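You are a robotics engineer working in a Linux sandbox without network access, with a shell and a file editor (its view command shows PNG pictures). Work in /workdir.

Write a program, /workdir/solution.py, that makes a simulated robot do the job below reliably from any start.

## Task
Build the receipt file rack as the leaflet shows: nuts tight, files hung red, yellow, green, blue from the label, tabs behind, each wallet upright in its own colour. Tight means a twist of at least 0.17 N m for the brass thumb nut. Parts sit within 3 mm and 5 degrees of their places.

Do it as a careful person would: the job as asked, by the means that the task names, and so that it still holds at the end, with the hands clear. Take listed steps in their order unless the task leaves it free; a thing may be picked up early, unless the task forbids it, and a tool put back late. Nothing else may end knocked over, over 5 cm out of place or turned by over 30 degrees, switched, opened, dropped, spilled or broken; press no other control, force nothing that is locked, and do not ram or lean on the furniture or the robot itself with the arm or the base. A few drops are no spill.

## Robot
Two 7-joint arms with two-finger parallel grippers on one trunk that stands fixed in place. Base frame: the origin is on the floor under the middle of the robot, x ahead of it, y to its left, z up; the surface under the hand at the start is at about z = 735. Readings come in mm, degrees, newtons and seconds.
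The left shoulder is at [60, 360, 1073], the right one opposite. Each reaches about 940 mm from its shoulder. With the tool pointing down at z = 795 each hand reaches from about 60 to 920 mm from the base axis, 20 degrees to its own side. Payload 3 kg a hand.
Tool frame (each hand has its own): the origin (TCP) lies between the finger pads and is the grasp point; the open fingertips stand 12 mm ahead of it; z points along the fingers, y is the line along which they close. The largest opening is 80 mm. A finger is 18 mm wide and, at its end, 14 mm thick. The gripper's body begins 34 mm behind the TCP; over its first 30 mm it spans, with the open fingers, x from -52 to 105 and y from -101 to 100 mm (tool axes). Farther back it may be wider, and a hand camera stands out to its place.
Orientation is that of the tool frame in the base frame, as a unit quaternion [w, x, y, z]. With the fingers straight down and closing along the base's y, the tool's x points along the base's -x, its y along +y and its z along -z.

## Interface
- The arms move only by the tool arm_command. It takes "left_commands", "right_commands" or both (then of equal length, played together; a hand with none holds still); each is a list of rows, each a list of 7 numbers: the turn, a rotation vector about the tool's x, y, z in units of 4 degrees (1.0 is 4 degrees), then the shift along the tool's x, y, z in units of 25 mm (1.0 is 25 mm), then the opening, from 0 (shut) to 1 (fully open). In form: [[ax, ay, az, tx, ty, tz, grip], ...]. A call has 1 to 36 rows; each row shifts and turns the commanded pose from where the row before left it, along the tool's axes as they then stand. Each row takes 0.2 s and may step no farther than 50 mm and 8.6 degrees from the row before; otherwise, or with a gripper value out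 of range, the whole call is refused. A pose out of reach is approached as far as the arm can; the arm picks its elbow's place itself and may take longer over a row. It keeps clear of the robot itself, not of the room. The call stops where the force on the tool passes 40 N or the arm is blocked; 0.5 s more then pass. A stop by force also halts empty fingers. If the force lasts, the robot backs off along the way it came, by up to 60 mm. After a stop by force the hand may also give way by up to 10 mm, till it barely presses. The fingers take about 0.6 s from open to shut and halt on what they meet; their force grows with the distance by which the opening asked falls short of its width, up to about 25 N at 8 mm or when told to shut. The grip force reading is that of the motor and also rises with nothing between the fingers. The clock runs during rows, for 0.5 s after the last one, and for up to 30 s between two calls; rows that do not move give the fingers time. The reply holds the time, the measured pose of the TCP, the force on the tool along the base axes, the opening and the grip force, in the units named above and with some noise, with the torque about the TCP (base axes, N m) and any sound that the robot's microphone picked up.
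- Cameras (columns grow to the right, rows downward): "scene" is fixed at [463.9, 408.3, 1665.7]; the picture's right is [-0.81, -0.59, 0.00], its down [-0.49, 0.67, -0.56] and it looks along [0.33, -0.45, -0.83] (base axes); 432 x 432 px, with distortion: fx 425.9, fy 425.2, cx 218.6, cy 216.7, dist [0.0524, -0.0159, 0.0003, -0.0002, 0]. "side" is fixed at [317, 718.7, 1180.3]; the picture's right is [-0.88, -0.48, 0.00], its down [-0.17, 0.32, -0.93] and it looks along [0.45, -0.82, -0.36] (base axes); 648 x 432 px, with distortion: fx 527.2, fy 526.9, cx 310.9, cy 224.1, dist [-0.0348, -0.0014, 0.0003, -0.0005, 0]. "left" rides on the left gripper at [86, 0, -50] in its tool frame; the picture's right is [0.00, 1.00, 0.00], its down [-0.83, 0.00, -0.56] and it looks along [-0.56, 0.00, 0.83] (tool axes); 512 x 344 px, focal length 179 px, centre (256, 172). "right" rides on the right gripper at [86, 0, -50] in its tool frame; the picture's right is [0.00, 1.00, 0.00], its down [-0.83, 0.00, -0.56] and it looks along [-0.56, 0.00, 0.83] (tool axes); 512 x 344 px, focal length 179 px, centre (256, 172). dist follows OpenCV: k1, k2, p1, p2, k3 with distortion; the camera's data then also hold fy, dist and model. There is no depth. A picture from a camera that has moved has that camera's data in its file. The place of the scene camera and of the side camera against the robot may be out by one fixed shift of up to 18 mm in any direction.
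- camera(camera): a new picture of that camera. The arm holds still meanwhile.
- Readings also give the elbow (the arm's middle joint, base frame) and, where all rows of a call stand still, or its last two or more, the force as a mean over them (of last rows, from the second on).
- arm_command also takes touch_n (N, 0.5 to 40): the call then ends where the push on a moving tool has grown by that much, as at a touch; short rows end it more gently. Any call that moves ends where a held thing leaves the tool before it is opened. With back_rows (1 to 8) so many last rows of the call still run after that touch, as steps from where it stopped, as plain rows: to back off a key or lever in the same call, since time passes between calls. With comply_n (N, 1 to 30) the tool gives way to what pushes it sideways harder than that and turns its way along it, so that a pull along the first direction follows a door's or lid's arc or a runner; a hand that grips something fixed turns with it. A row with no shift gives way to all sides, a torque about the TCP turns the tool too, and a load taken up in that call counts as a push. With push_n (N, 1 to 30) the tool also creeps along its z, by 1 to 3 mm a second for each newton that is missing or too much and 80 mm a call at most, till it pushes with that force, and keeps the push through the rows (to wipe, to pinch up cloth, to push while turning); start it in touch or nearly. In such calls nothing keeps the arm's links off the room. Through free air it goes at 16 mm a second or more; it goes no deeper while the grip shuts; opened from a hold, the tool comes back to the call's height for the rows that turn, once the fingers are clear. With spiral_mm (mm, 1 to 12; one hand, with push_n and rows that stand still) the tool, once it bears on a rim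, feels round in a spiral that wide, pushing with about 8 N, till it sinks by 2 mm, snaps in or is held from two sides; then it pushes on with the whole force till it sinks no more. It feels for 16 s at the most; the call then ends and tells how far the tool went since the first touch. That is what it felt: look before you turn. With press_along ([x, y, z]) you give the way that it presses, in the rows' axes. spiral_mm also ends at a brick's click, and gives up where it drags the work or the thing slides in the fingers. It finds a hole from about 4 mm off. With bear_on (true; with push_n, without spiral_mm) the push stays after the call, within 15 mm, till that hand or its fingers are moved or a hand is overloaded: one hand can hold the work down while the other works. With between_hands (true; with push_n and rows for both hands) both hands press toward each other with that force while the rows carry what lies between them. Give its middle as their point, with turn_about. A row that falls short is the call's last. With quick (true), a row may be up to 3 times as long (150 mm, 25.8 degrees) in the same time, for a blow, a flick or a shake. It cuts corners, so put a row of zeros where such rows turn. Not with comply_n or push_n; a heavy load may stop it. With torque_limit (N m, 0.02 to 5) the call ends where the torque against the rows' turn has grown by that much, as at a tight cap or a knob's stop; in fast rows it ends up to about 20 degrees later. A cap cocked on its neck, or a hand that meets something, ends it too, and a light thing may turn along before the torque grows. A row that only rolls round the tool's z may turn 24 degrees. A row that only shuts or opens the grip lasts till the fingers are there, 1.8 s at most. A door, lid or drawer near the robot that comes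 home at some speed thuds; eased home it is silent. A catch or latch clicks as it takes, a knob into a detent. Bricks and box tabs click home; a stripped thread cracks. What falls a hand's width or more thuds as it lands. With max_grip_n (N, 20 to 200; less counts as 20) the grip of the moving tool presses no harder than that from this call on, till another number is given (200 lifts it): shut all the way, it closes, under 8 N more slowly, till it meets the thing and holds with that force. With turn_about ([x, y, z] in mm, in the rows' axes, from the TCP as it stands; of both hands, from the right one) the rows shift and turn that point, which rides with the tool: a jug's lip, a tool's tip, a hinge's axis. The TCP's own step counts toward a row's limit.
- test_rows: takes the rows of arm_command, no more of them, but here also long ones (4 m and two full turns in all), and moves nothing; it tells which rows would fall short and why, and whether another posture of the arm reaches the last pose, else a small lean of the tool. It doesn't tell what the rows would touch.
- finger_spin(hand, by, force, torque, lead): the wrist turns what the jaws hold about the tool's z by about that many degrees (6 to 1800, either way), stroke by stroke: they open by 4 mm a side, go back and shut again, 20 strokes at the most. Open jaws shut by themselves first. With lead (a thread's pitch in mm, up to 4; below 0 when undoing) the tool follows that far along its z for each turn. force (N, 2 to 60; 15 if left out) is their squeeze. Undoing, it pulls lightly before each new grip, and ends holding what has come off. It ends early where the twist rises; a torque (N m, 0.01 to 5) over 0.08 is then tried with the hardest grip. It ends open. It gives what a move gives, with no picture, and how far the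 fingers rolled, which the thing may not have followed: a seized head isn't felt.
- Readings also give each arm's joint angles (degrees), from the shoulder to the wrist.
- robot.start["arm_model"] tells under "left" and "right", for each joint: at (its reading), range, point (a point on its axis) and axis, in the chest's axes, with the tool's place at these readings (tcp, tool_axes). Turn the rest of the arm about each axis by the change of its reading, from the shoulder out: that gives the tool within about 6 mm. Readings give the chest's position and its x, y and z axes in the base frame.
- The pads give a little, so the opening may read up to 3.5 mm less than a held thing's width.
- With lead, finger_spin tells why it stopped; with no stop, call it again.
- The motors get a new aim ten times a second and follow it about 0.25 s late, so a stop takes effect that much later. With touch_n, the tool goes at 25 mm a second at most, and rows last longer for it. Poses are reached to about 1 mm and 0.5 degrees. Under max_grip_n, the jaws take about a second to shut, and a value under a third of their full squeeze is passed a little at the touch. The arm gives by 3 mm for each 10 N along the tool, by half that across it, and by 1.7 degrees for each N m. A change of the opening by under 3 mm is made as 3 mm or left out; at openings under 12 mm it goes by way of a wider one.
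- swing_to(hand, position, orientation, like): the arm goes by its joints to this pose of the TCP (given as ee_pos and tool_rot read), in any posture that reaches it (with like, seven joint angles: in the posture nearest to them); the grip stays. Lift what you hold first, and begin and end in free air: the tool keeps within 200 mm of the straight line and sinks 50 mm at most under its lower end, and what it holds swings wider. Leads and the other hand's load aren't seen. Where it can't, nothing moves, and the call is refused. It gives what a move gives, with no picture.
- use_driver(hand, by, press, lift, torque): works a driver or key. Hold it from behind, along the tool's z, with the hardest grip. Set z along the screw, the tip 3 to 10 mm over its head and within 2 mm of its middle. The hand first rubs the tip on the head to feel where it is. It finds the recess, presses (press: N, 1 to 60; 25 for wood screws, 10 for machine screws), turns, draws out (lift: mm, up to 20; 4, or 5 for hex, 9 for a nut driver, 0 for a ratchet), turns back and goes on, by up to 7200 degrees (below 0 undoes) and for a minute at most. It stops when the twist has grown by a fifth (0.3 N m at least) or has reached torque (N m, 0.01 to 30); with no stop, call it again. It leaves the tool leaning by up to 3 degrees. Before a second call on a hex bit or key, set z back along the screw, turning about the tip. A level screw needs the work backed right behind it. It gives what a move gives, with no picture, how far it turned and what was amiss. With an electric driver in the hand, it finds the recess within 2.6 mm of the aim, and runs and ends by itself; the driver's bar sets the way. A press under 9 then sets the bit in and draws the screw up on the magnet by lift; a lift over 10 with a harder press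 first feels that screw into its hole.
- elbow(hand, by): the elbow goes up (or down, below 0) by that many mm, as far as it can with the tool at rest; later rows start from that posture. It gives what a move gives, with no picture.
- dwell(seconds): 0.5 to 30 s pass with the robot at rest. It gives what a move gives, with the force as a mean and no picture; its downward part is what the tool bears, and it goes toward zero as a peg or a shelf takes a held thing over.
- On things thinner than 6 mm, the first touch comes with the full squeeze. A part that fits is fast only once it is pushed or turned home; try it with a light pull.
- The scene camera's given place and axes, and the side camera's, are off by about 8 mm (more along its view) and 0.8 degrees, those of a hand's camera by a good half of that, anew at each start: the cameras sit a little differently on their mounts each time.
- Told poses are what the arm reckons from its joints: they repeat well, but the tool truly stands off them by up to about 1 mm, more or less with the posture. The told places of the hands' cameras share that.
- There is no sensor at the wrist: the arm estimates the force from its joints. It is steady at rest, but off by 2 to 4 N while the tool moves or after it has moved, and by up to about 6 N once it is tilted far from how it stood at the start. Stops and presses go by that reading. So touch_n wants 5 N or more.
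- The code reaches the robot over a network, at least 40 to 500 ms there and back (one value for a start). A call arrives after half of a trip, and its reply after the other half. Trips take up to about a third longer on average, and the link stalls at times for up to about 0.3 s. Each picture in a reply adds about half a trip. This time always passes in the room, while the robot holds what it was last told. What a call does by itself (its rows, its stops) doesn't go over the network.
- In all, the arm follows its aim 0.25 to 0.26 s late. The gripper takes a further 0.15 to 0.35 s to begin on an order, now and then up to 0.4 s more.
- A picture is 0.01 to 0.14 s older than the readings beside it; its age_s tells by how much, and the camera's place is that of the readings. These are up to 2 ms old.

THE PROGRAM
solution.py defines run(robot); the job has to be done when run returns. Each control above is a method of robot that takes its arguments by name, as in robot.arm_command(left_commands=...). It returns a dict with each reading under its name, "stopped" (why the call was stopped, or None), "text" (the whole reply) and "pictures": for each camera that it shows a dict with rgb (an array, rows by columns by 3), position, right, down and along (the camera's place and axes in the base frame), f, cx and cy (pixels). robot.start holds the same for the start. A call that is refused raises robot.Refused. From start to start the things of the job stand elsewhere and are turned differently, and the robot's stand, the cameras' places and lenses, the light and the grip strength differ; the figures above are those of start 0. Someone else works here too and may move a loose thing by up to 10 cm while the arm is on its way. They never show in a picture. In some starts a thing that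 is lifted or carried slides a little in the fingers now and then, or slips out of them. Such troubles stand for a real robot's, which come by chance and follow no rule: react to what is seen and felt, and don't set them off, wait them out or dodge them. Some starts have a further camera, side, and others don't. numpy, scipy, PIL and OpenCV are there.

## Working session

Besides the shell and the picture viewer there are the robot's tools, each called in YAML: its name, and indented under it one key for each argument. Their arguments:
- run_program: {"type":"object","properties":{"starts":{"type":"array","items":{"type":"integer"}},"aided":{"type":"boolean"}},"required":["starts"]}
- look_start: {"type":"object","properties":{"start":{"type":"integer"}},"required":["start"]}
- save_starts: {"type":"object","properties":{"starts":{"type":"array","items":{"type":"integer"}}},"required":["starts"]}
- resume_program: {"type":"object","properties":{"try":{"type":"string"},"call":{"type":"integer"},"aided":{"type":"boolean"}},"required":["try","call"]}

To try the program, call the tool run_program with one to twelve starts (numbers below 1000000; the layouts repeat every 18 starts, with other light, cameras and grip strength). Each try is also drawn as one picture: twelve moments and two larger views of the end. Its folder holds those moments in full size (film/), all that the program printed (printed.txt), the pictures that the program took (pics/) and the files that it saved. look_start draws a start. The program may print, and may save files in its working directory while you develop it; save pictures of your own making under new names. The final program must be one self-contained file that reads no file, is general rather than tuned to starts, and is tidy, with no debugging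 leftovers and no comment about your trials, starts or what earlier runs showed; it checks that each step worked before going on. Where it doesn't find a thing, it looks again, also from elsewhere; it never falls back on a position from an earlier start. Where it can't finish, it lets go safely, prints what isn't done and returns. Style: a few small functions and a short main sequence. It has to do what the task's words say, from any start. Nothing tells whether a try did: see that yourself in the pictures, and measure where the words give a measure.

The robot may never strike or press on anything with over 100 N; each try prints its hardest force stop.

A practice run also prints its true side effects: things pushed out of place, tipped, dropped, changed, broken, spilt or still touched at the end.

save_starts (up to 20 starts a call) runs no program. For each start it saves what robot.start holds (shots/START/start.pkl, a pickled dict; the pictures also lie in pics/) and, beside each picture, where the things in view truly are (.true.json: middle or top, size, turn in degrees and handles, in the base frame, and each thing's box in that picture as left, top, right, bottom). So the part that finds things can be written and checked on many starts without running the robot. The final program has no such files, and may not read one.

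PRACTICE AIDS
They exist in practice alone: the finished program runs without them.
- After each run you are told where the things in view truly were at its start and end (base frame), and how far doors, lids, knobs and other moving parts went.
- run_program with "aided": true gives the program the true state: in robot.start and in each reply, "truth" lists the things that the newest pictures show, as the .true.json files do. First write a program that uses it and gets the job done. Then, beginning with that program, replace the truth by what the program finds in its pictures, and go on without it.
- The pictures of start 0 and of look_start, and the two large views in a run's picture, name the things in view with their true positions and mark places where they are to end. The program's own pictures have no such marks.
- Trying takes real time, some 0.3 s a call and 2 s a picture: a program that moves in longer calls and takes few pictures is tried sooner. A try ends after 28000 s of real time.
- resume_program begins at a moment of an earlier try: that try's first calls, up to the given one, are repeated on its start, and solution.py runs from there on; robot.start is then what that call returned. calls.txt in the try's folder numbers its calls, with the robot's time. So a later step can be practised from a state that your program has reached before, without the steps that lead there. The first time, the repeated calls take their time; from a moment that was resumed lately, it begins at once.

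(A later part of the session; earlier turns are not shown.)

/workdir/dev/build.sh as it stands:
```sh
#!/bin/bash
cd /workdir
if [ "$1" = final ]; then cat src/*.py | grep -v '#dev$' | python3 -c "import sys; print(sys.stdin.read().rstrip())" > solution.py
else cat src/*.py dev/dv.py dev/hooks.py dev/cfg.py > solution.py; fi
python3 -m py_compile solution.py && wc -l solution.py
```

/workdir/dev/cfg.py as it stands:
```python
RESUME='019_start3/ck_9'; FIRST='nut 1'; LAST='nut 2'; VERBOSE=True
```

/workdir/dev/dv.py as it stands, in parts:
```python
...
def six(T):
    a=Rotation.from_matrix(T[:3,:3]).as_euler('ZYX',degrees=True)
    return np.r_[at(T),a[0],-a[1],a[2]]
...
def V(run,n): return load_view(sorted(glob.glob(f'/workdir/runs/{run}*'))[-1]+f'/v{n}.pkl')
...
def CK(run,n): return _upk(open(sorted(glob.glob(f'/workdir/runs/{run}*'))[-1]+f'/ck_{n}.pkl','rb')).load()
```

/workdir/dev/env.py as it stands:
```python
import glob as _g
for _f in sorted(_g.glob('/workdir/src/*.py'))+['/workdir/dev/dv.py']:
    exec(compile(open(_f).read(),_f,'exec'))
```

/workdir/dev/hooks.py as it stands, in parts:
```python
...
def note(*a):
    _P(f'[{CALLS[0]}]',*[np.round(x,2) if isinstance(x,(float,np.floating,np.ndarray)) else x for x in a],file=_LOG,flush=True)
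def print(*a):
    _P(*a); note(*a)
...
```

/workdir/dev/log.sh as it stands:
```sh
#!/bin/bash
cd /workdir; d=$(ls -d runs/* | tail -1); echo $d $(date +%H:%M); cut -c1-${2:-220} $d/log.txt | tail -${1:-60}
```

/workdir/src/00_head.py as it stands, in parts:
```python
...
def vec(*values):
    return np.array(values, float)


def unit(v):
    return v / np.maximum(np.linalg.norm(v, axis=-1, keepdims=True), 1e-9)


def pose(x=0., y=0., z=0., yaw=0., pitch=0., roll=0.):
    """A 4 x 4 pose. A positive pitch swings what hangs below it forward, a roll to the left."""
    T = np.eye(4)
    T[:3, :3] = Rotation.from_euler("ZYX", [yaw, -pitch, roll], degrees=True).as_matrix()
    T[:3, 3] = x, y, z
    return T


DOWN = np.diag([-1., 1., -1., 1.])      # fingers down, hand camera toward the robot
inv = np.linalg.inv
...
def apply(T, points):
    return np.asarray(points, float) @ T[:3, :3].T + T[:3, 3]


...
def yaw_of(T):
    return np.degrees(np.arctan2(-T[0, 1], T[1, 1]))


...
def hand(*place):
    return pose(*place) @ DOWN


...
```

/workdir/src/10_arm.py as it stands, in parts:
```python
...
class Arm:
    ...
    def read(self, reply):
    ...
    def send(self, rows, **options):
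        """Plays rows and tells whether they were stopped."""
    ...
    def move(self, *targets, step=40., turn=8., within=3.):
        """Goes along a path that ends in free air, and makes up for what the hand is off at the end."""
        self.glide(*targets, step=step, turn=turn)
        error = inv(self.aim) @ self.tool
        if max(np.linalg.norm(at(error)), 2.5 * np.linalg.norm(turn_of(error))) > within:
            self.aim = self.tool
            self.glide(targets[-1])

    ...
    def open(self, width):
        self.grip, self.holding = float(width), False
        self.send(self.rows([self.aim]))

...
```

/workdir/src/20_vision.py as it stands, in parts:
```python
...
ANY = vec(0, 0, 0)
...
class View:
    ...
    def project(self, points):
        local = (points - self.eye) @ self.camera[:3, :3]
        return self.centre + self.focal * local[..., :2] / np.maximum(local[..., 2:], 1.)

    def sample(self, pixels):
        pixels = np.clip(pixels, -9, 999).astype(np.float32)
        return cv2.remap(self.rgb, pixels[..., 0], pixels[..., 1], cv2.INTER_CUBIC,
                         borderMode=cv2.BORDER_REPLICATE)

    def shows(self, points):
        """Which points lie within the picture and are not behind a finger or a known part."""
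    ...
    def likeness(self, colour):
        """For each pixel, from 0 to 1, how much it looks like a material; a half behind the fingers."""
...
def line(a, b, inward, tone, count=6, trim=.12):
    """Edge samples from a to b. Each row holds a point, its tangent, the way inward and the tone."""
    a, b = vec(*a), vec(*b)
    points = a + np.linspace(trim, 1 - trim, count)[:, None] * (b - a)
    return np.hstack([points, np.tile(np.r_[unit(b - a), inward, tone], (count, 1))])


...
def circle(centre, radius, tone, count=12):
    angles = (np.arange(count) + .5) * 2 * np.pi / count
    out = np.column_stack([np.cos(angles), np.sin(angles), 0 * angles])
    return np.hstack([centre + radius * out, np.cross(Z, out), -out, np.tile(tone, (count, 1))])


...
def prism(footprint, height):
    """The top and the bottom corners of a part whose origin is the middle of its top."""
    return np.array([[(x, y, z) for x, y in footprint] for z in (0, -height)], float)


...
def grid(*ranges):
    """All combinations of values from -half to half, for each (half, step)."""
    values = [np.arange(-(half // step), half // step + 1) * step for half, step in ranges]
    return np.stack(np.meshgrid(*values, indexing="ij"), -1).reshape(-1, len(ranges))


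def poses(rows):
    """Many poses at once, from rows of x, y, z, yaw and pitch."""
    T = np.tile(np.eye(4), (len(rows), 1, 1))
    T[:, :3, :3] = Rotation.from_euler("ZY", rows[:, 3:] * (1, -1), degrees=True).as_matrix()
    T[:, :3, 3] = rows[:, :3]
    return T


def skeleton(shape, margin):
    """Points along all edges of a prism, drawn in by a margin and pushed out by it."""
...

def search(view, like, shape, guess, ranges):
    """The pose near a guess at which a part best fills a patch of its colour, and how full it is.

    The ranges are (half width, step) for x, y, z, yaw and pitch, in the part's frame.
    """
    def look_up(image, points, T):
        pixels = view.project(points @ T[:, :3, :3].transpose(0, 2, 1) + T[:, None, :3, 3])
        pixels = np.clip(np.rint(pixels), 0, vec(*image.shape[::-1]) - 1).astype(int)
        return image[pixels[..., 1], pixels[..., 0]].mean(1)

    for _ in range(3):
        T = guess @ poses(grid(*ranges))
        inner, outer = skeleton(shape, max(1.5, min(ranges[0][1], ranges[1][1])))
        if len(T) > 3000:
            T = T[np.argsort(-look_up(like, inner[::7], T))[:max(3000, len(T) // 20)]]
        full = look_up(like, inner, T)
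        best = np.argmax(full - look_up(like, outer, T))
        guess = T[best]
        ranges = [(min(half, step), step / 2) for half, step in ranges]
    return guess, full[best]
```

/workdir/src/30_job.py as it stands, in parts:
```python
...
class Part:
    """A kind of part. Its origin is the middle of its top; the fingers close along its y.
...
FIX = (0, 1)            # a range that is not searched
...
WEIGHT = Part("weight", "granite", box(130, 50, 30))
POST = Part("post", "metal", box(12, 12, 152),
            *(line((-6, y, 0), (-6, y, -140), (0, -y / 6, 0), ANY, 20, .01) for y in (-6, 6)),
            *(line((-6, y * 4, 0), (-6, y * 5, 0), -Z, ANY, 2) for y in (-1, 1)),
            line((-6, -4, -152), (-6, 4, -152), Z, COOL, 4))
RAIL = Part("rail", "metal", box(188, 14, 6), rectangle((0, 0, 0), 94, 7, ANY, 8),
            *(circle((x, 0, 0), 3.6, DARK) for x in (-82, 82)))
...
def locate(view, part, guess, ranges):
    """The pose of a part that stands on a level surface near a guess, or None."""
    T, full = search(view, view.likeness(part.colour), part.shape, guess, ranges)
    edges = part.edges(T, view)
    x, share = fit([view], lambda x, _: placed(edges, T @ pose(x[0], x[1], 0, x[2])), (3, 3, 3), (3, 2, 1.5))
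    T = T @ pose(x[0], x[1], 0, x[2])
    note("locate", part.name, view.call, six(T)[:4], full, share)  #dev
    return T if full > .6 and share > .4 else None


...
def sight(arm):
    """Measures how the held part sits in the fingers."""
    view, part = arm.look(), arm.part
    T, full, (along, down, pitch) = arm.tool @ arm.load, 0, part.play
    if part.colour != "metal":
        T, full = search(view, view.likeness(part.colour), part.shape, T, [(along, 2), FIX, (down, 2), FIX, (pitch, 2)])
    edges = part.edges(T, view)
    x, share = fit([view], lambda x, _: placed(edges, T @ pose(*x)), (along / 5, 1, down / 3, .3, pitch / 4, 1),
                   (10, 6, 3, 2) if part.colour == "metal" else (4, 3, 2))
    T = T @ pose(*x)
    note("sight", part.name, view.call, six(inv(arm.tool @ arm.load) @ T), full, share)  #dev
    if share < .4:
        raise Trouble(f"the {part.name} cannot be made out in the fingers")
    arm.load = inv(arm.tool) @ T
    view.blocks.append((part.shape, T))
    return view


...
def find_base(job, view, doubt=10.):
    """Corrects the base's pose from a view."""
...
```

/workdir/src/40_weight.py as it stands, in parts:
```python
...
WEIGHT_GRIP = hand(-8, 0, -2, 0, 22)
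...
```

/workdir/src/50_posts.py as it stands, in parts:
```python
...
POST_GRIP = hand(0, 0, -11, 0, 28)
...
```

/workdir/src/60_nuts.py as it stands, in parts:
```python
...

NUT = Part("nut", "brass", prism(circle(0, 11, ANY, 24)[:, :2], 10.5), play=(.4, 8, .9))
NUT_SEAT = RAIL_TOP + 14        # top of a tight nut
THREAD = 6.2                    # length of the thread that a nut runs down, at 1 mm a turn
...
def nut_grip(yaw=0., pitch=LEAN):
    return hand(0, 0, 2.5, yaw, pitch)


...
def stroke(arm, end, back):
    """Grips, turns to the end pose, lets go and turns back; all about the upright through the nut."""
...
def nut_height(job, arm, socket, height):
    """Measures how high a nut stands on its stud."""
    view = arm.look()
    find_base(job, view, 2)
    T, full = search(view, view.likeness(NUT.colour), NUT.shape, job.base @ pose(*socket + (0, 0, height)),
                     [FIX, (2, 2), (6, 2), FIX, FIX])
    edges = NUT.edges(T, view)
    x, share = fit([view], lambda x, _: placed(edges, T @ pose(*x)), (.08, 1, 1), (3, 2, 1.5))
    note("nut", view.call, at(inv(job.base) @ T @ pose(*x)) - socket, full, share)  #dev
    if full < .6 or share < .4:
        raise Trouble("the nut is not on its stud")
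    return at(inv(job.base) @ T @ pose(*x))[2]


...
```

View /workdir/v/a.png

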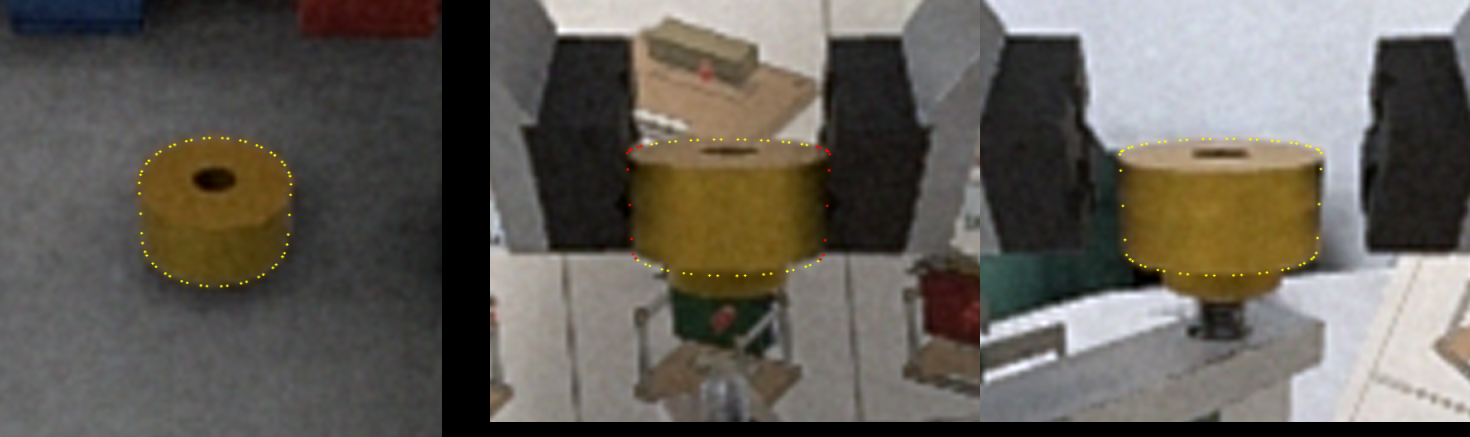

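```bash
cd /workdir; python3 - <<'E'
p='/workdir/src/20_vision.py'
s=open(p).read()
s=s[:s.index('def search(')]+'''def support(view, edges, T):
    """For each of many poses, from 0 to 1, how well the picture shows edges where a part's would lie."""
    def pixels(points):
        return view.project(points @ T[:, :3, :3].transpose(0, 2, 1) + T[:, None, :3, 3])

    middle = pixels(edges[:, :3])
    normal = unit(pixels(edges[:, :3] + edges[:, 3:6]) - middle)[..., ::-1] * (1, -1)
    change = np.linalg.norm(view.sample(middle + normal) - view.sample(middle - normal), axis=2)
    return (change / (change + 25)).mean(1)


def search(view, part, guess, ranges, like=None):
    """The pose near a guess at which a part best fills a patch of its colour and meets edges, and how full it is.

    The ranges are (half width, step) for x, y, z, yaw and pitch, in the part's frame.
    """
    def filled(points, T):
        pixels = view.project(points @ T[:, :3, :3].transpose(0, 2, 1) + T[:, None, :3, 3])
        pixels = np.clip(np.rint(pixels), 0, vec(*like.shape[::-1]) - 1).astype(int)
        return like[pixels[..., 1], pixels[..., 0]].mean(1)

    for fine in range(3):
        T = guess @ poses(grid(*ranges))
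        full = score = np.zeros(len(T))
        if like is not None:
            inner, outer = skeleton(part.shape, max(1.5, min(ranges[0][1], ranges[1][1])))
            if len(T) > 3000:
                T = T[np.argsort(-filled(inner[::7], T))[:max(3000, len(T) // 20)]]
            full = filled(inner, T)
            score = full - filled(outer, T)
        if fine or like is None:
            edges = part.edges(guess, view)
            score = score + 2 * support(view, edges[view.shows(apply(guess, edges[:, :3]))], T)
        guess = T[np.argmax(score)]
        ranges = [(min(half, step), step / 2) for half, step in ranges]
    return guess, full[np.argmax(score)]


'''
open(p,'w').write(s)
p='/workdir/src/30_job.py'
s=open(p).read()
s=s.replace("search(view, view.likeness(part.colour), part.shape, guess, ranges)","search(view, part, guess, ranges, view.likeness(part.colour))")
s=s.replace('''    T, full, (along, down, pitch) = arm.tool @ arm.load, 0, part.play
    if part.colour != "metal":
        T, full = search(view, view.likeness(part.colour), part.shape, T, [(along, 2), FIX, (down, 2), FIX, (pitch, 2)])
''','''    along, down, pitch = part.play
    T, full = search(view, part, arm.tool @ arm.load, [(along, 1.5), FIX, (down, 1.5), FIX, (pitch, 1.5)],
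                     None if part.colour == "metal" else view.likeness(part.colour))
''').replace('''                   (10, 6, 3, 2) if part.colour == "metal" else (4, 3, 2))''','''                   (3, 2, 2))''')
open(p,'w').write(s)
p='/workdir/src/60_nuts.py'
s=open(p).read()
s=s.replace('''search(view, view.likeness(NUT.colour), NUT.shape, job.base @ pose(*socket + (0, 0, height)),
                     [FIX, (2, 2), (6, 2), FIX, FIX])''','''search(view, NUT, job.base @ pose(*socket + (0, 0, height)), [FIX, (2, 2), (6, 2), FIX, FIX],
                     view.likeness(NUT.colour))''')
open(p,'w').write(s)
E
cat > /tmp/t.py <<'E'
exec(open('/workdir/dev/env.py').read())
import time
class FA:
    def __init__(s,v,part,load): s.v=v; s.part=part; s.load=load; s.tool=v.tool
    def look(s): return s.v
def S(run,n,part,grip,off=pose()):
    v=V(run,n); v.call=n; a=FA(v,part,inv(grip)@off); t=time.time()
    try: sight(a)
    except Trouble as e: print(e)
    print('     ->',six(grip@a.load),round(time.time()-t,2))
S('025',258,NUT,nut_grip()); S('025',258,NUT,nut_grip(),pose(0,0,4)); S('022',257,NUT,hand(0,0,0))
for n in (105,125,146): 
    S('016',n,POST,POST_GRIP); S('016',n,POST,POST_GRIP,pose(3,0,6,0,7))
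for r,n in (('019',205),('019',236),('020',221)):
    S(r,n,RAIL,hand(0,0,3)); S(r,n,RAIL,hand(0,0,3),pose(5,0,3,0,6))
S('014',73,WEIGHT,WEIGHT_GRIP) if os.path.exists('/workdir/runs/014_start3/v73.pkl') else None
base=CK('025','end')['job']['base']
class J: pass
j=J(); j.base=base; j.fitted=[]
v=V('025',263); v.call=0
for h in (162,158,165): print(nut_height(j,FA(v,NUT,None),FAR_LEFT,h))
E
python3 /tmp/t.py
```

```text
sight nut 258 [ 0.38 -0.09 -2.44  0.   -0.76  0.17] 0.84 0.42
     -> [ 0.38 -0.09 -2.44  0.   -0.76  0.17] 0.06
sight nut 258 [-0.37  0.11 -6.33 -0.   -1.5   0.22] 0.83 0.44
     -> [-0.37  0.11 -2.33 -0.   -1.5   0.22] 0.04
sight nut 257 [-0.37 -0.04 -0.02  0.    1.49 -0.03] 0.84 0.75
     -> [-0.37 -0.04 -0.02  0.    1.49 -0.03] 0.04
sight post 105 [ 1.5   0.28  6.79 -0.01 -2.25  0.02] 0.0 0.95
     -> [ 1.5   0.28  6.79 -0.01 -2.25  0.02] 0.03
sight post 105 [-6.28  0.29 -5.95 -0.   -5.8   0.02] 0.0 0.98
     -> [-2.51  0.29 -0.68 -0.    1.2   0.02] 0.03
sight post 125 [ 0.14 -0.17  0.24  0.    0.03 -0.32] 0.0 0.93
     -> [ 0.14 -0.17  0.24  0.    0.03 -0.32] 0.03
sight post 125 [  2.17  -0.17   6.7   -0.   -11.93  -0.31] 0.0 0.81
     -> [ 4.34 -0.17 12.91 -0.   -4.93 -0.31] 0.03
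sight post 146 [-3.77  0.18  5.27 -0.01  0.36  0.07] 0.0 0.83
     -> [-3.77  0.18  5.27 -0.01  0.36  0.07] 0.03
sight post 146 [-2.16  0.38  1.34 -0.01 -8.85 -0.02] 0.0 0.91
     -> [ 0.69  0.38  7.07 -0.01 -1.85 -0.02] 0.03
sight rail 205 [-0.94  0.22  0.54  0.06 -0.31 -0.19] 0.0 0.85
     -> [-0.94  0.22  0.54  0.06 -0.31 -0.19] 0.03
sight rail 205 [-6.21  0.15 -1.7   0.04 -6.37 -0.15] 0.0 0.75
     -> [-1.    0.15  0.66  0.04 -0.37 -0.15] 0.03
sight rail 236 [ 0.46 -0.39  1.93 -0.06 -0.08  0.04] 0.0 0.85
     -> [ 0.46 -0.39  1.93 -0.06 -0.08  0.04] 0.04
sight rail 236 [-4.63 -0.4  -0.6  -0.05 -6.08  0.03] 0.0 0.85
     -> [ 0.46 -0.4   1.92 -0.05 -0.08  0.03] 0.04
sight rail 221 [-0.95 -0.69  0.01  0.13  0.74  0.06] 0.0 0.83
     -> [-0.95 -0.69  0.01  0.13  0.74  0.06] 0.03
sight rail 221 [-5.65 -0.52 -0.91 -0.04 -6.32 -0.01] 0.0 0.79
     -> [-0.53 -0.52  1.5  -0.04 -0.32 -0.  ] 0.04
sight weight 73 [ 7.35 -0.51 -6.22  0.06 -9.47  0.54] 0.29 0.34
the weight cannot be made out in the fingers
     -> [ 0.  0.  0.  0. -0.  0.] 0.06
base 0 [773.39  12.22 765.9    0.53] 0.5
nut 0 [  0.    -0.23 161.97] 0.83 0.8
161.97022114744078
base 0 [773.47  12.17 765.9    0.62] 0.5
nut 0 [  0.01  -0.38 161.99] 0.83 0.78
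161.9868106352698
base 0 [773.49  12.17 765.9    0.64] 0.5
nut 0 [  0.01  -0.4  161.99] 0.83 0.76
161.98869521316712
```

```bash
cd /workdir; python3 - <<'E'
p='/workdir/src/60_nuts.py'
s=open(p).read()
s=s.replace('''NUT = Part("nut", "brass", prism(circle(0, 11, ANY, 24)[:, :2], 10.5), play=(.4, 8, .9))
''','''NUT = Part("nut", "brass", prism(circle(0, 11, ANY, 24)[:, :2], 10.5),      # as seen from its -x
           circle(0, 11, ANY, 24), circle(-10.5 * Z, 11, ANY, 24)[[7, 8, 9, 14, 15, 16]],
           circle(-14 * Z, 6.5, ANY, 16)[5:11], *(line((-1, y, 0), (-1, y, -10), -Y * y, ANY, 4) for y in (-11, 11)),
           play=(.4, 8, .9))
''').replace('''job.base @ pose(*socket + (0, 0, height)), [FIX, (2, 2), (6, 2), FIX, FIX],
                     view.likeness''','''pose(*apply(job.base, socket + (0, 0, height)), yaw_of(arm.tool)),
                     [FIX, (2, 2), (6, 2), FIX, FIX], view.likeness''')
open(p,'w').write(s)
p='/workdir/src/30_job.py'
s=open(p).read()
s=s.replace('''    T, full = search(view, part, arm.tool @ arm.load, [(along, 1.5), FIX, (down, 1.5), FIX, (pitch, 1.5)],
                     None if part.colour == "metal" else view.likeness(part.colour))
''','''    T, full = arm.tool @ arm.load, 0
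    if part.colour != "metal":
        T, full = search(view, part, T, [(along, 2), FIX, (down, 2), FIX, (pitch, 2)], view.likeness(part.colour))
''').replace('''(along / 5, 1, down / 3, .3, pitch / 4, 1),
                   (3, 2, 2))''','''(along / 5, 1, down / 3, .3, pitch / 4, 1),
                   (10, 6, 3, 2) if part.colour == "metal" else (3, 2, 2))''')
open(p,'w').write(s)
E
grep -n "sight" runs/01[34]*/log.txt; python3 /tmp/t.py | grep -v "^sight [pr]"
```

```text
runs/013_start8/log.txt:14:[73] sight weight 73 [-1.28 -1.35 -0.02  0.06 -0.81 -0.17] 0.96 0.77
runs/014_start3/log.txt:18:[82] sight weight 82 [ 0.88 -0.69  1.07  0.32 -0.33 -0.07] 0.96 0.82
sight nut 258 [-0.   -0.49 -3.12  0.    0.51 -0.1 ] 0.82 0.11
the nut cannot be made out in the fingers
     -> [-0.  0.  0.  0. -0.  0.] 0.05
sight nut 258 [-0.   -0.49 -7.12  0.    0.51 -0.1 ] 0.82 0.11
the nut cannot be made out in the fingers
     -> [-0.  0.  4.  0. -0.  0.] 0.04
sight nut 257 [-0.   -0.15 -0.31  0.    0.53 -0.09] 0.86 0.69
     -> [-0.   -0.15 -0.31  0.    0.53 -0.09] 0.03
     -> [-1.04  0.35 -0.65  0.    0.63 -0.  ] 0.0
     -> [ 2.07  0.21  6.04 -0.    3.68 -0.09] 0.0
     -> [-0.21 -0.17  0.24  0.    0.17 -0.32] 0.0
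     -> [ 3.38 -0.51  5.83  0.    9.73 -0.72] 0.0
     -> [-1.18  0.34  0.46  0.    0.55  0.04] 0.0
     -> [ 0.24  0.36  7.11 -0.   -0.71  0.02] 0.0
     -> [-0.92  0.22  0.47  0.04 -0.27 -0.17] 0.0
the rail cannot be made out in the fingers
     -> [5. 0. 3. 0. 6. 0.] 0.0
     -> [ 0.44 -0.46  1.88 -0.01 -0.05  0.05] 0.0
     -> [ 5.6  -0.42  2.75 -0.06  2.57 -0.14] 0.0
     -> [-0.79 -0.6   0.55  0.02  0.35 -0.01] 0.0
     -> [ 7.54 -1.2   4.26 -0.49  4.34  0.13] 0.0
sight weight 73 [  5.79   0.3   -6.06  -0.01 -10.13  -1.31] 0.3 0.49
     -> [  5.79   0.3   -6.06  -0.01 -10.13  -1.31] 0.05
base 0 [773.39  12.22 765.9    0.53] 0.5
nut 0 [  0.3   -0.33 161.79] 0.87 0.77
161.78998841808112
base 0 [773.47  12.17 765.9    0.62] 0.5
nut 0 [  0.36  -0.4  161.79] 0.87 0.82
161.78999610971957
base 0 [773.49  12.17 765.9    0.64] 0.5
nut 0 [  0.37  -0.41 161.79] 0.87 0.82
161.7885198358022
```

```bash
cd /workdir; python3 - <<'E'
p='/workdir/src/20_vision.py'
s=open(p).read()
s=s.replace("def search(view, part, guess, ranges, like=None):","def search(view, part, guess, ranges):")
s=s.replace('''    for fine in range(3):
        T = guess @ poses(grid(*ranges))
        full = score = np.zeros(len(T))
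        if like is not None:
            inner, outer = skeleton(part.shape, max(1.5, min(ranges[0][1], ranges[1][1])))
            if len(T) > 3000:
                T = T[np.argsort(-filled(inner[::7], T))[:max(3000, len(T) // 20)]]
            full = filled(inner, T)
            score = full - filled(outer, T)
        if fine or like is None:
            edges''','''    like = view.likeness(part.colour)
    for _ in range(3):
        T, step = guess @ poses(grid(*ranges)), min(ranges[0][1], ranges[1][1])
        inner, outer = skeleton(part.shape, max(1.5, step))
        if len(T) > 3000:
            T = T[np.argsort(-filled(inner[::7], T))[:max(3000, len(T) // 20)]]
        full = filled(inner, T)
        score = full - filled(outer, T)
        if step <= 1:
            edges''')
open(p,'w').write(s)
p='/workdir/src/30_job.py'
s=open(p).read()
s=s.replace("search(view, part, guess, ranges, view.likeness(part.colour))","search(view, part, guess, ranges)")
s=s.replace("[(along, 2), FIX, (down, 2), FIX, (pitch, 2)], view.likeness(part.colour))","[(along, 1), FIX, (down, 1), FIX, (pitch, 1)])")
open(p,'w').write(s)
p='/workdir/src/60_nuts.py'
s=open(p).read()
s=s.replace("[FIX, (2, 2), (6, 2), FIX, FIX], view.likeness(NUT.colour))","[FIX, (2, 1), (6, 1), FIX, FIX])")
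open(p,'w').write(s)
E
sed -i "s/S('014',73.*/S('014',82,WEIGHT,WEIGHT_GRIP); S('014',82,WEIGHT,WEIGHT_GRIP,pose(4,0,5,0,7))/; /POST\|RAIL/d; /^for n in (105/d; /^for r,n/d" /tmp/t.py; cat >> /tmp/t.py <<'E'
for n in (248,251):
    v=V('025',n); v.call=n; locate(v,NUT,pose(630,310,758),[(40,4),(30,4),FIX,FIX,FIX])
E
python3 /tmp/t.py; dev/build.sh dev
```

```text
sight nut 258 [ 0.25 -0.02 -0.07 -0.    0.46 -0.44] 0.77 0.64
     -> [ 0.25 -0.02 -0.07 -0.    0.46 -0.44] 0.05
sight nut 258 [ 0.25 -0.02 -4.07 -0.    0.46 -0.44] 0.77 0.64
     -> [ 0.25 -0.02 -0.07 -0.    0.46 -0.44] 0.03
sight nut 257 [-0.26 -0.15 -0.13  0.    0.78 -0.23] 0.85 0.73
     -> [-0.26 -0.15 -0.13  0.    0.78 -0.23] 0.04
sight weight 82 [ 1.82 -0.19  0.48  0.04  0.16 -0.35] 0.95 0.77
     -> [ 1.82 -0.19  0.48  0.04  0.16 -0.35] 0.1
sight weight 82 [-2.71 -0.19 -4.22  0.04 -6.84 -0.34] 0.96 0.77
     -> [ 1.82 -0.19  0.48  0.04  0.16 -0.35] 0.1
base 0 [773.39  12.22 765.9    0.53] 0.5
nut 0 [  0.3   -0.33 161.79] 0.87 0.77
161.78998841808112
base 0 [773.47  12.17 765.9    0.62] 0.5
nut 0 [  0.4   -0.45 161.79] 0.88 0.75
161.79286878954665
base 0 [773.49  12.17 765.9    0.64] 0.5
nut 0 [  0.41  -0.45 161.79] 0.87 0.75
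161.79065421615672
locate nut 248 [630.73 320.62 758.    -0.22] 0.96 0.86
locate nut 251 [630.67 320.63 758.    -0.02] 0.96 0.86
1038 solution.py
```

```bash
cd /workdir; python3 - <<'E'
p='/workdir/src/60_nuts.py'
s=open(p).read()
s=s.replace('''    view = arm.look()
    find_base(job, view, 2)
''','''    view = arm.look()
''')
open(p,'w').write(s)
E
dev/build.sh dev
```

```text
1037 solution.py
```

resume_program:
  try: "019_start3"
  call: 243
  aided: true

```text
start 3: the program ran to its end; ended at 737 s after 156 calls; force stops 0; side effects: none; picture: runs/026_start3/film.png
truly, at the start (base frame, mm): granite weight middle [672.0, -371.0, 759.0], turned -108.0 degrees; square post middle [720.0, -168.0, 826.0], turned -90.0 degrees; square post middle [775.0, -168.0, 826.0], turned -90.0 degrees; square post middle [830.0, -168.0, 826.0], turned -90.0 degrees; square post middle [885.0, -168.0, 826.0], turned -90.0 degrees; file rail middle [610.0, 14.0, 755.0], turned -90.0 degrees; file rail middle [657.0, 14.0, 755.0], turned -90.0 degrees; red receipt file middle [795.0, 287.0, 817.0], turned 0.0 degrees; red paper wallet middle [810.0, -283.0, 812.0], turned 0.0 degrees; yellow receipt file middle [795.0, 419.0, 817.0], turned 0.0 degrees; yellow paper wallet middle [810.0, -387.0, 812.0], turned 0.0 degrees; green receipt file middle [795.0, 221.0, 817.0], turned 0.0 degrees; green paper wallet middle [810.0, -231.0, 812.0], turned 0.0 degrees; blue receipt file middle [795.0, 353.0, 817.0], turned 0.0 degrees; blue paper wallet middle [810.0, -335.0, 812.0], turned 0.0 degrees; brass thumb nut middle [630.0, 379.0, 751.0], turned -90.0 degrees
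truly, at the end (base frame, mm): granite weight middle [802.0, 13.0, 765.0], turned -90.0 degrees; square post middle [854.0, 119.0, 832.0], turned -92.0 degrees; square post middle [690.0, 119.0, 832.0], turned -92.0 degrees; square post middle [690.0, -93.0, 832.0], turned -90.0 degrees; square post middle [854.0, -93.0, 832.0], turned -90.0 degrees; file rail middle [773.0, -93.0, 905.0], turned 180.0 degrees; file rail middle [772.0, 119.0, 905.0], turned 1.0 degrees; red receipt file middle [795.0, 287.0, 817.0], turned 0.0 degrees; red paper wallet middle [810.0, -283.0, 812.0], turned 0.0 degrees; yellow receipt file middle [795.0, 419.0, 817.0], turned 0.0 degrees; yellow paper wallet middle [810.0, -387.0, 812.0], turned 0.0 degrees; green receipt file middle [795.0, 221.0, 817.0], turned 0.0 degrees; green paper wallet middle [810.0, -231.0, 812.0], turned 0.0 degrees; blue receipt file middle [795.0, 353.0, 817.0], turned 0.0 degrees; blue paper wallet middle [810.0, -335.0, 812.0], turned 0.0 degrees; brass thumb nut middle [630.0, 379.0, 751.0], turned -90.0 degrees
```

```bash
cd /workdir; dev/log.sh 300 190 | grep -v "l [12]  at" | cut -c1-170
```

```text
runs/026_start3 22:05
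[244]   l 8  at [588.9  302.5  953.67] err [-1.1  -0.7  -6.33] [ 0.  -0.2  0.1] f [1.5 0.1 0.2] t [-0.15  0.16 -0.09] w 36.0 
[248] locate nut 248 [630.63 320.63 758.    -0.1 ] 0.97 0.86
[249]   l 4  at [630.6  321.4  820.57] err [-0.03  0.77  0.07] [ 0.   0.3 -0.1] f [ 1.1 -0.5 -0.9] t [-0.11  0.15 -0.07] w 36.0 
[251] locate nut 251 [630.85 320.74 758.    -0.08] 0.97 0.8
[253]   l 4 touch_n=6 at [630.8  321.1  760.47] err [-0.05  0.36 -0.03] [ 0.   0.2 -0.2] f [ 1.4 -0.4 -0.3] t [-0.1   0.09 -0.08] w 36.0 
[255]   l 7  at [631.1  321.5  959.57] err [ 0.25  0.76 -0.43] [ 0.   0.3 -0.2] f [ 2.6 -0.3 -0.7] t [-0.08  0.22 -0.03] w 21.4 
[256]   l 9  at [854.   117.9  943.57] err [-0.49 -0.41 -1.03] [-0.1  0.1 -0.3] f [ 1.3  0.6 -0.3] t [-0.2   0.08 -0.1 ] w 21.4 
[258] sight nut 258 [ 0.25  0.01  0.24 -0.   -0.   -0.28] 0.76 0.63
[258] base 258 [772.9   12.37 765.9    0.09] 1.0
[259]   l 7  at [854.2  118.   934.07] err [-0.54 -0.49 -1.54] [-0.1  0.2 -0.3] f [ 2.5 -0.9 -0.4] t [-0.03  0.26 -0.01] w 21.4 
[261]   l 5 touch_n=5 at [854.8  118.7  930.37] err [0.06 0.21 3.76] [-0.1  0.2  0.1] f [ 2.  -0.4 -1.7] t [-0.07  0.18 -0.03] w 21.4 row 5 (left hand): TOUCH; the comman
[261] nut on [  0.26   0.34 162.2 ]
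[262]   l 31  at [854.9  119.1  929.97] err [ 0.16  0.61 -0.64] [-0.2 -0.1  0.3] f [ 2.1  0.2 -1. ] t [-0.09  0.22 -0.02] w 32.4 
[264] nut 264 [  0.04  -0.05 161.92] 0.85 0.86
[265]   l 33  at [855.   118.7  930.47] err [0.26 0.21 0.48] [-0.1 -0.1  0.3] f [ 2.6 -0.3 -0.9] t [-0.02  0.34 -0.07] w 32.4 
[266]   l 33  at [855.1  118.5  929.87] err [0.36 0.01 0.21] [-0.1 -0.1  0.3] f [ 2.2  0.  -0.9] t [-0.07  0.18  0.05] w 32.4 
[267]   l 33  at [855.1  118.7  929.77] err [0.36 0.21 0.45] [0.1 0.  0.4] f [ 2.5 -1.3 -0.9] t [0.07 0.35 0.06] w 32.4 
[268]   l 33  at [854.9  118.4  930.37] err [ 0.16 -0.09  1.38] [-0.1 -0.   0.3] f [ 1.  -0.1 -0.6] t [-0.06  0.1  -0.1 ] w 32.4 
[269]   l 33  at [855.1  119.   930.47] err [0.36 0.51 1.81] [-0.   0.1  0.3] f [ 2.6  0.5 -2.4] t [-0.09  0.31 -0.03] w 32.4 
[271] nut 271 [ -0.17   0.18 160.18] 0.86 0.73
[272]   l 33  at [855.2  118.9  930.57] err [0.46 0.41 2.31] [0.2 0.1 0.2] f [ 1.9  0.  -1.7] t [-0.05  0.12 -0.08] w 32.4 
[273]   l 33  at [854.9  118.8  930.97] err [0.16 0.31 3.05] [-0.   0.1  0.3] f [ 2.7 -0.6 -1.8] t [ 0.06  0.29 -0.02] w 32.4 
[274]   l 33  at [855.3  118.8  930.67] err [0.56 0.31 3.08] [-0.2  0.1  0.3] f [ 2.2  0.8 -1.8] t [-0.18  0.18 -0.06] w 32.4 
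[275]   l 33  at [855.1  118.6  930.67] err [0.36 0.11 3.41] [-0.3 -0.1  0.5] f [ 2.8 -0.3 -0.9] t [-0.04  0.33  0.1 ] w 32.4 
[276]   l 33  at [855.2  118.6  930.37] err [0.46 0.11 3.45] [-0.1 -0.   0.3] f [ 2.7  0.  -2.3] t [0.01 0.26 0.01] w 32.4 
[278] nut 278 [ -0.11   0.12 158.53] 0.86 0.68
[279]   l 33  at [855.4  118.8  930.47] err [0.66 0.31 3.87] [ 0.2 -0.2  0.5] f [ 3.1 -0.7 -1.9] t [-0.06  0.2   0.06] w 32.4 
[280]   l 33  at [854.9  118.6  930.47] err [0.16 0.11 4.2 ] [-0.2 -0.1  0.4] f [ 2.3 -0.2 -1.8] t [-0.09  0.28 -0.02] w 32.4 
[281]   l 33  at [854.7  118.7  930.27] err [-0.04  0.21  4.33] [0.1 0.  0.4] f [ 1.8 -0.5 -1.1] t [-0.01  0.24 -0.03] w 32.4 
[282]   l 33  at [855.1  118.5  930.17] err [0.36 0.01 4.57] [ 0.  -0.1  0.3] f [ 1.9  0.1 -2.4] t [ 0.08  0.1  -0.06] w 32.2 
[283]   l 33  at [855.3  119.1  930.27] err [0.56 0.61 5.  ] [-0.2  0.1  0.1] f [1.8 0.4 0.1] t [-0.17  0.23 -0.05] w 32.2 
[285] nut 285 [ -0.08   0.08 156.97] 0.86 0.84
[286]   l 33  at [854.7  118.7  930.37] err [-0.04  0.21  5.33] [-0.1 -0.1  0.4] f [ 2.4 -1.7 -0.8] t [ 0.04  0.32 -0.02] w 32.2 
[287]   l 33  at [855.3  118.6  930.77] err [0.56 0.11 6.06] [-0.2 -0.1  0.4] f [ 2.8 -0.3 -1.3] t [-0.07  0.32 -0.03] w 31.9 
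[288]   l 33  at [855.3  118.7  930.57] err [0.56 0.21 6.16] [-0.3 -0.1  0.6] f [ 2.5 -1.1 -1.6] t [0.01 0.15 0.13] w 31.9 
[289]   l 33  at [855.7  119.1  930.37] err [0.96 0.61 5.96] [ 0.1 -0.2  0.4] f [ 3.9 -0.3 -1.1] t [-0.03  0.47  0.14] w 31.7 
[290]   l 33  at [855.   118.2  930.77] err [ 0.26 -0.29  6.36] [ 0.  -0.1  0.4] f [ 2.5 -1.  -0.8] t [ 0.06  0.31 -0.08] w 31.9 
[292] nut 292 [ -0.18   0.19 156.3 ] 0.85 0.82
[306] twist [ 0.12 -0.21 -0.17 -0.21 -0.06 -0.09 -0.21 -0.32 -0.33 -0.17 -0.07 -0.08 -0.23] -0.01
[307]   l 8  at [855.   118.4  930.37] err [ 0.26 -0.09  5.67] [-0.1 -0.1  0.4] f [ 2.  -0.2 -1.8] t [-0.07  0.2  -0.13] w 31.7 
[322] twist [ 0.07 -0.35 -0.27 -0.17 -0.06  0.01 -0.18 -0.32 -0.28 -0.23 -0.21 -0.12 -0.17] 0.0
[323]   l 8  at [854.9  118.6  925.17] err [0.16 0.11 0.47] [ 0.2 -0.2  0.2] f [ 1.9 -0.6 -0.1] t [-0.08  0.14 -0.11] w 31.9 
[325] nut 325 [  0.07  -0.08 156.15] 0.85 0.75
[326]   l 8  at [794.4  117.9  985.17] err [-0.34 -0.59  0.47] [ 0.5  0.1 -0.4] f [ 2.1  1.  -0.9] t [-0.23  0.25 -0.14] w 31.9 
[327]   r 1  at [ 479.95 -349.76 1034.29] err [-0.05  0.24 -5.71] [-0.1 -0.2  0. ] f [-1.1  0.9  0.2] t [-0.29 -0.13  0.11] w 30.0 
[327] == checkpoint 10 call 327 t 599.7
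[328]   l 8  at [589.3  304.3  960.87] err [-0.7   1.1   0.87] [0.  0.1 0.2] f [ 0.5 -1.1  0. ] t [ 0.17  0.16 -0.08] w 36.0 
[331] locate nut 331 [626.03 273.56 758.    -0.2 ] 0.97 0.84
[332]   l 4  at [624.8  275.   823.27] err [-1.23  1.44  2.77] [0.2 0.  0. ] f [ 1.4 -1.   0.1] t [-0.1   0.19 -0.1 ] w 36.0 
[335] locate nut 335 [626.16 273.75 758.    -0.21] 0.94 0.8
[337]   l 4 touch_n=6 at [626.6  273.4  759.07] err [ 0.44 -0.35 -1.43] [ 0.2  0.  -0.3] f [ 2.7 -0.7  1.5] t [-0.08  0.42 -0.01] w 36.0 
[339]   l 7  at [626.4  273.4  958.77] err [ 0.24 -0.35 -1.23] [ 0.3  0.2 -0.3] f [ 2.   0.2 -2.4] t [-0.23  0.16 -0.12] w 21.4 
[340]   l 6  at [691.9  118.1  943.27] err [ 1.16 -0.14 -1.34] [-0.3  0.1 -0.1] f [ 1.8  0.8 -0.7] t [-0.15  0.25 -0.22] w 21.4 
[342] sight nut 342 [-0.    0.08  1.3  -0.    0.26  0.04] 0.75 0.81
[342] base 342 [773.43  12.62 765.91   0.25] 0.94
[343]   l 7  at [692.3  118.   933.87] err [ 1.33 -0.26 -1.74] [-0.  -0.  -0.3] f [ 3.1  0.  -2.2] t [-0.19  0.25 -0.03] w 21.4 
[345]   l 5 touch_n=5 at [690.7  118.1  929.07] err [-0.27 -0.16  2.46] [ 0.  -0.1  0.1] f [ 1.9 -1.   0.5] t [-0.1   0.31  0.05] w 21.4 row 5 (left hand): TOUCH; the com
[345] nut on [ -0.31  -0.08 161.96]
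[347]   l 37  at [689.7  118.   930.77] err [-1.27 -0.26  0.16] [-0.   0.3  0.2] f [ 0.7  0.7 -1. ] t [-0.1   0.07 -0.07] w 32.4 
[349] nut 349 [ -0.04   0.01 161.98] 0.98 0.61
[350]   l 21  at [689.6  118.4  929.27] err [-1.37  0.14 -0.62] [0.1 0.2 0.6] f [ 0.4 -0.7 -1.1] t [ 0.04 -0.03 -0.1 ] w 32.4 
[351]   l 21  at [690.1  118.6  928.47] err [-0.87  0.34 -0.92] [ 0.1 -0.2  0.8] f [ 0.8 -0.3  0.2] t [-0.01  0.15 -0.14] w 32.4 
[352]   l 21  at [690.1  118.2  926.67] err [-0.87 -0.06 -2.22] [ 0.2 -0.   0.8] f [-0.1 -1.4 -0.9] t [ 0.03  0.   -0.02] w 32.4 
[353]   l 21  at [689.5  117.7  926.57] err [-1.47 -0.56 -1.82] [-0.2  0.   0.6] f [ 1.  -0.1 -0.8] t [-0.07  0.18 -0.07] w 32.4 
[354]   l 21  at [690.3  118.4  925.17] err [-0.67  0.14 -2.72] [-0.1  0.2  0.9] f [-0.7 -0.1 -0.6] t [ 0.01 -0.03 -0.03] w 32.4 
[356] nut 356 [ -0.38   0.14 159.63] 0.97 0.55
[357]   l 21  at [689.1  118.   925.77] err [-1.87 -0.26 -1.77] [-0.1  0.2  0.8] f [ 1.2 -0.8 -0.1] t [ 0.09  0.15 -0.08] w 32.4 
[358]   l 21  at [689.6  118.4  924.97] err [-1.37  0.14 -2.07] [-0.1  0.2  0.6] f [ 0.7 -0.7 -0.8] t [ 0.    0.12 -0.05] w 32.4 
[359]   l 21  at [690.   118.   923.37] err [-0.97 -0.26 -3.17] [-0.1  0.2  0.6] f [ 0.3  0.  -2. ] t [-0.06  0.   -0.07] w 32.4 
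[360]   l 21  at [689.9  118.3  923.07] err [-1.07  0.04 -2.97] [-0.2  0.1  0.8] f [ 1.3 -0.7  0.4] t [ 0.01  0.26 -0.03] w 32.4 
[361]   l 21  at [690.   119.2  921.27] err [-0.97  0.94 -4.27] [0.  0.  0.6] f [ 0.9 -0.8 -0.6] t [-0.05  0.13 -0.13] w 32.4 
[363] nut 363 [ -0.04   0.01 156.36] 0.97 0.57
[377] twist [0.13 0.07 0.05 0.09 0.16 0.14 0.1  0.02 0.04 0.11 0.01 0.07 0.11] 0.16
[378]   l 12  at [689.5  118.1  920.97] err [-1.47 -0.16 -3.8 ] [-0.1  0.2  0.3] f [ 1.5 -1.6 -1.3] t [ 0.15  0.22 -0.02] w 32.4 
[393] twist [ 0.04  0.02  0.03  0.08  0.04  0.01  0.05 -0.01  0.06  0.07  0.09  0.11  0.11] 0.12
[394]   l 12  at [691.4  118.6  924.67] err [ 0.43  0.34 -0.1 ] [0.3 0.2 0.2] f [ 0.4  0.  -1. ] t [-0.07  0.11 -0.02] w 32.4 
[396] nut 396 [  0.09  -0.04 156.44] 0.97 0.55
[397]   l 12  at [631.1  118.3  984.77] err [ 0.13  0.04 -0.  ] [ 0.1 -0.1 -0.2] f [ 2.5  1.  -0.9] t [-0.15  0.25 -0.05] w 32.4 
[398]   r 1  at [ 479.95 -349.86 1034.39] err [-0.05  0.14 -5.61] [-0.1 -0.2  0. ] f [ 0.2  1.6 -1.1] t [-0.28 -0.08  0.04] w 30.0 
[398] == checkpoint 11 call 398 t 735.9
[399]   r 1  at [ 479.95 -349.96 1034.39] err [-0.05  0.04 -5.61] [-0.1 -0.2  0. ] f [ 0.2  1.6 -1. ] t [-0.3  -0.08  0.03] w 30.0 
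[399] == checkpoint end call 399 t 736.9
```

```bash
cd /workdir; cat > dev/cfg.py <<'E'
RESUME='026_start3/ck_11'; FIRST='-'
def experiment(job):
    A=job.left; g=32/80
    def t(name,rows):
        z=six(A.tool@DOWN); A.send(rows); note(name,six(A.tool@DOWN)-z); A.aim=A.tool
    A.move(hand(640,120,990))
    t('tiny .002',[[0,0,0,0,0,.002,g]]*36)
    t('tiny .002',[[0,0,0,0,0,.002,g]]*36)
    t('tiny .004',[[0,0,0,0,0,.004,g]]*36)
    t('tiny .014',[[0,0,0,0,0,-.014,g]]*20)
    t('roll',[[0,0,5,0,0,.01,g]]*4+[[0,0,-5,0,0,.01,g]]*4)
    t('roll',[[0,0,5,0,0,.01,g]]*4+[[0,0,-5,0,0,.01,g]]*4)
    for k in range(4):
        A.aim=hand(640,120,990,60) if k else A.aim
        if k==0: A.move(hand(640,120,990,60))
        stroke(A,hand(640,120,990,-60),hand(640,120,990,60)); note('stroke',six(A.tool@DOWN))
    A.move(hand(640,120,990,60,25))
    for k in range(4):
        stroke(A,hand(640,120,989-k,-60,25),hand(640,120,989-k,60,25)); note('stroke',six(A.tool@DOWN))
E
dev/build.sh dev
```

```text
1055 solution.py
```

resume_program:
  try: "026_start3"
  call: 398
  aided: true

```text
start 3: the program ran to its end; ended at 827 s after 18 calls; force stops 0; side effects: none; picture: runs/027_start3/film.png
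truly, at the start (base frame, mm): granite weight middle [672.0, -371.0, 759.0], turned -108.0 degrees; square post middle [720.0, -168.0, 826.0], turned -90.0 degrees; square post middle [775.0, -168.0, 826.0], turned -90.0 degrees; square post middle [830.0, -168.0, 826.0], turned -90.0 degrees; square post middle [885.0, -168.0, 826.0], turned -90.0 degrees; file rail middle [610.0, 14.0, 755.0], turned -90.0 degrees; file rail middle [657.0, 14.0, 755.0], turned -90.0 degrees; red receipt file middle [795.0, 287.0, 817.0], turned 0.0 degrees; red paper wallet middle [810.0, -283.0, 812.0], turned 0.0 degrees; yellow receipt file middle [795.0, 419.0, 817.0], turned 0.0 degrees; yellow paper wallet middle [810.0, -387.0, 812.0], turned 0.0 degrees; green receipt file middle [795.0, 221.0, 817.0], turned 0.0 degrees; green paper wallet middle [810.0, -231.0, 812.0], turned 0.0 degrees; blue receipt file middle [795.0, 353.0, 817.0], turned 0.0 degrees; blue paper wallet middle [810.0, -335.0, 812.0], turned 0.0 degrees; brass thumb nut middle [630.0, 379.0, 751.0], turned -90.0 degrees
truly, at the end (base frame, mm): granite weight middle [802.0, 13.0, 765.0], turned -90.0 degrees; square post middle [854.0, 119.0, 832.0], turned -92.0 degrees; square post middle [690.0, 119.0, 832.0], turned -92.0 degrees; square post middle [690.0, -93.0, 832.0], turned -90.0 degrees; square post middle [854.0, -93.0, 832.0], turned -90.0 degrees; file rail middle [773.0, -93.0, 905.0], turned 180.0 degrees; file rail middle [772.0, 119.0, 905.0], turned 1.0 degrees; red receipt file middle [795.0, 287.0, 817.0], turned 0.0 degrees; red paper wallet middle [810.0, -283.0, 812.0], turned 0.0 degrees; yellow receipt file middle [795.0, 419.0, 817.0], turned 0.0 degrees; yellow paper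 wallet middle [810.0, -387.0, 812.0], turned 0.0 degrees; green receipt file middle [795.0, 221.0, 817.0], turned 0.0 degrees; green paper wallet middle [810.0, -231.0, 812.0], turned 0.0 degrees; blue receipt file middle [795.0, 353.0, 817.0], turned 0.0 degrees; blue paper wallet middle [810.0, -335.0, 812.0], turned 0.0 degrees; brass thumb nut middle [630.0, 379.0, 751.0], turned -90.0 degrees
```

```bash
cd /workdir; dev/log.sh 300 190
```

```text
runs/027_start3 22:13
[400] tiny .002 [-0.7   0.   -4.3  -0.    0.11  0.11]
[401] tiny .002 [ 0.   0.1 -3.8  0.   0.   0. ]
[402] tiny .004 [ 0.1 -0.1 -3.   0.   0.   0. ]
[403] tiny .014 [0.1 0.5 7.8 0.  0.  0. ]
[404] roll [ 0.1  -0.4  -2.    0.46 -0.34 -0.34]
[405] roll [-0.1  -0.1  -1.2   0.    0.23  0.11]
[407] stroke [640.4  119.6  989.37  59.9    0.1   -0.06]
[408] stroke [640.5  119.7  990.07  59.9    0.04  -0.16]
[409] stroke [640.   120.   989.97  59.9    0.08  -0.31]
[410] stroke [640.4  119.6  990.47  59.9   -0.     0.  ]
[412] stroke [639.8  119.9  989.17  59.62  25.09  -0.13]
[413] stroke [640.7  120.2  987.67  59.66  24.84   0.14]
[414] stroke [641.3  119.8  985.67  59.92  25.32  -0.05]
[415] stroke [641.6  120.3  984.47  59.83  25.14  -0.34]
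[416] == checkpoint end call 416 t 826.9
```

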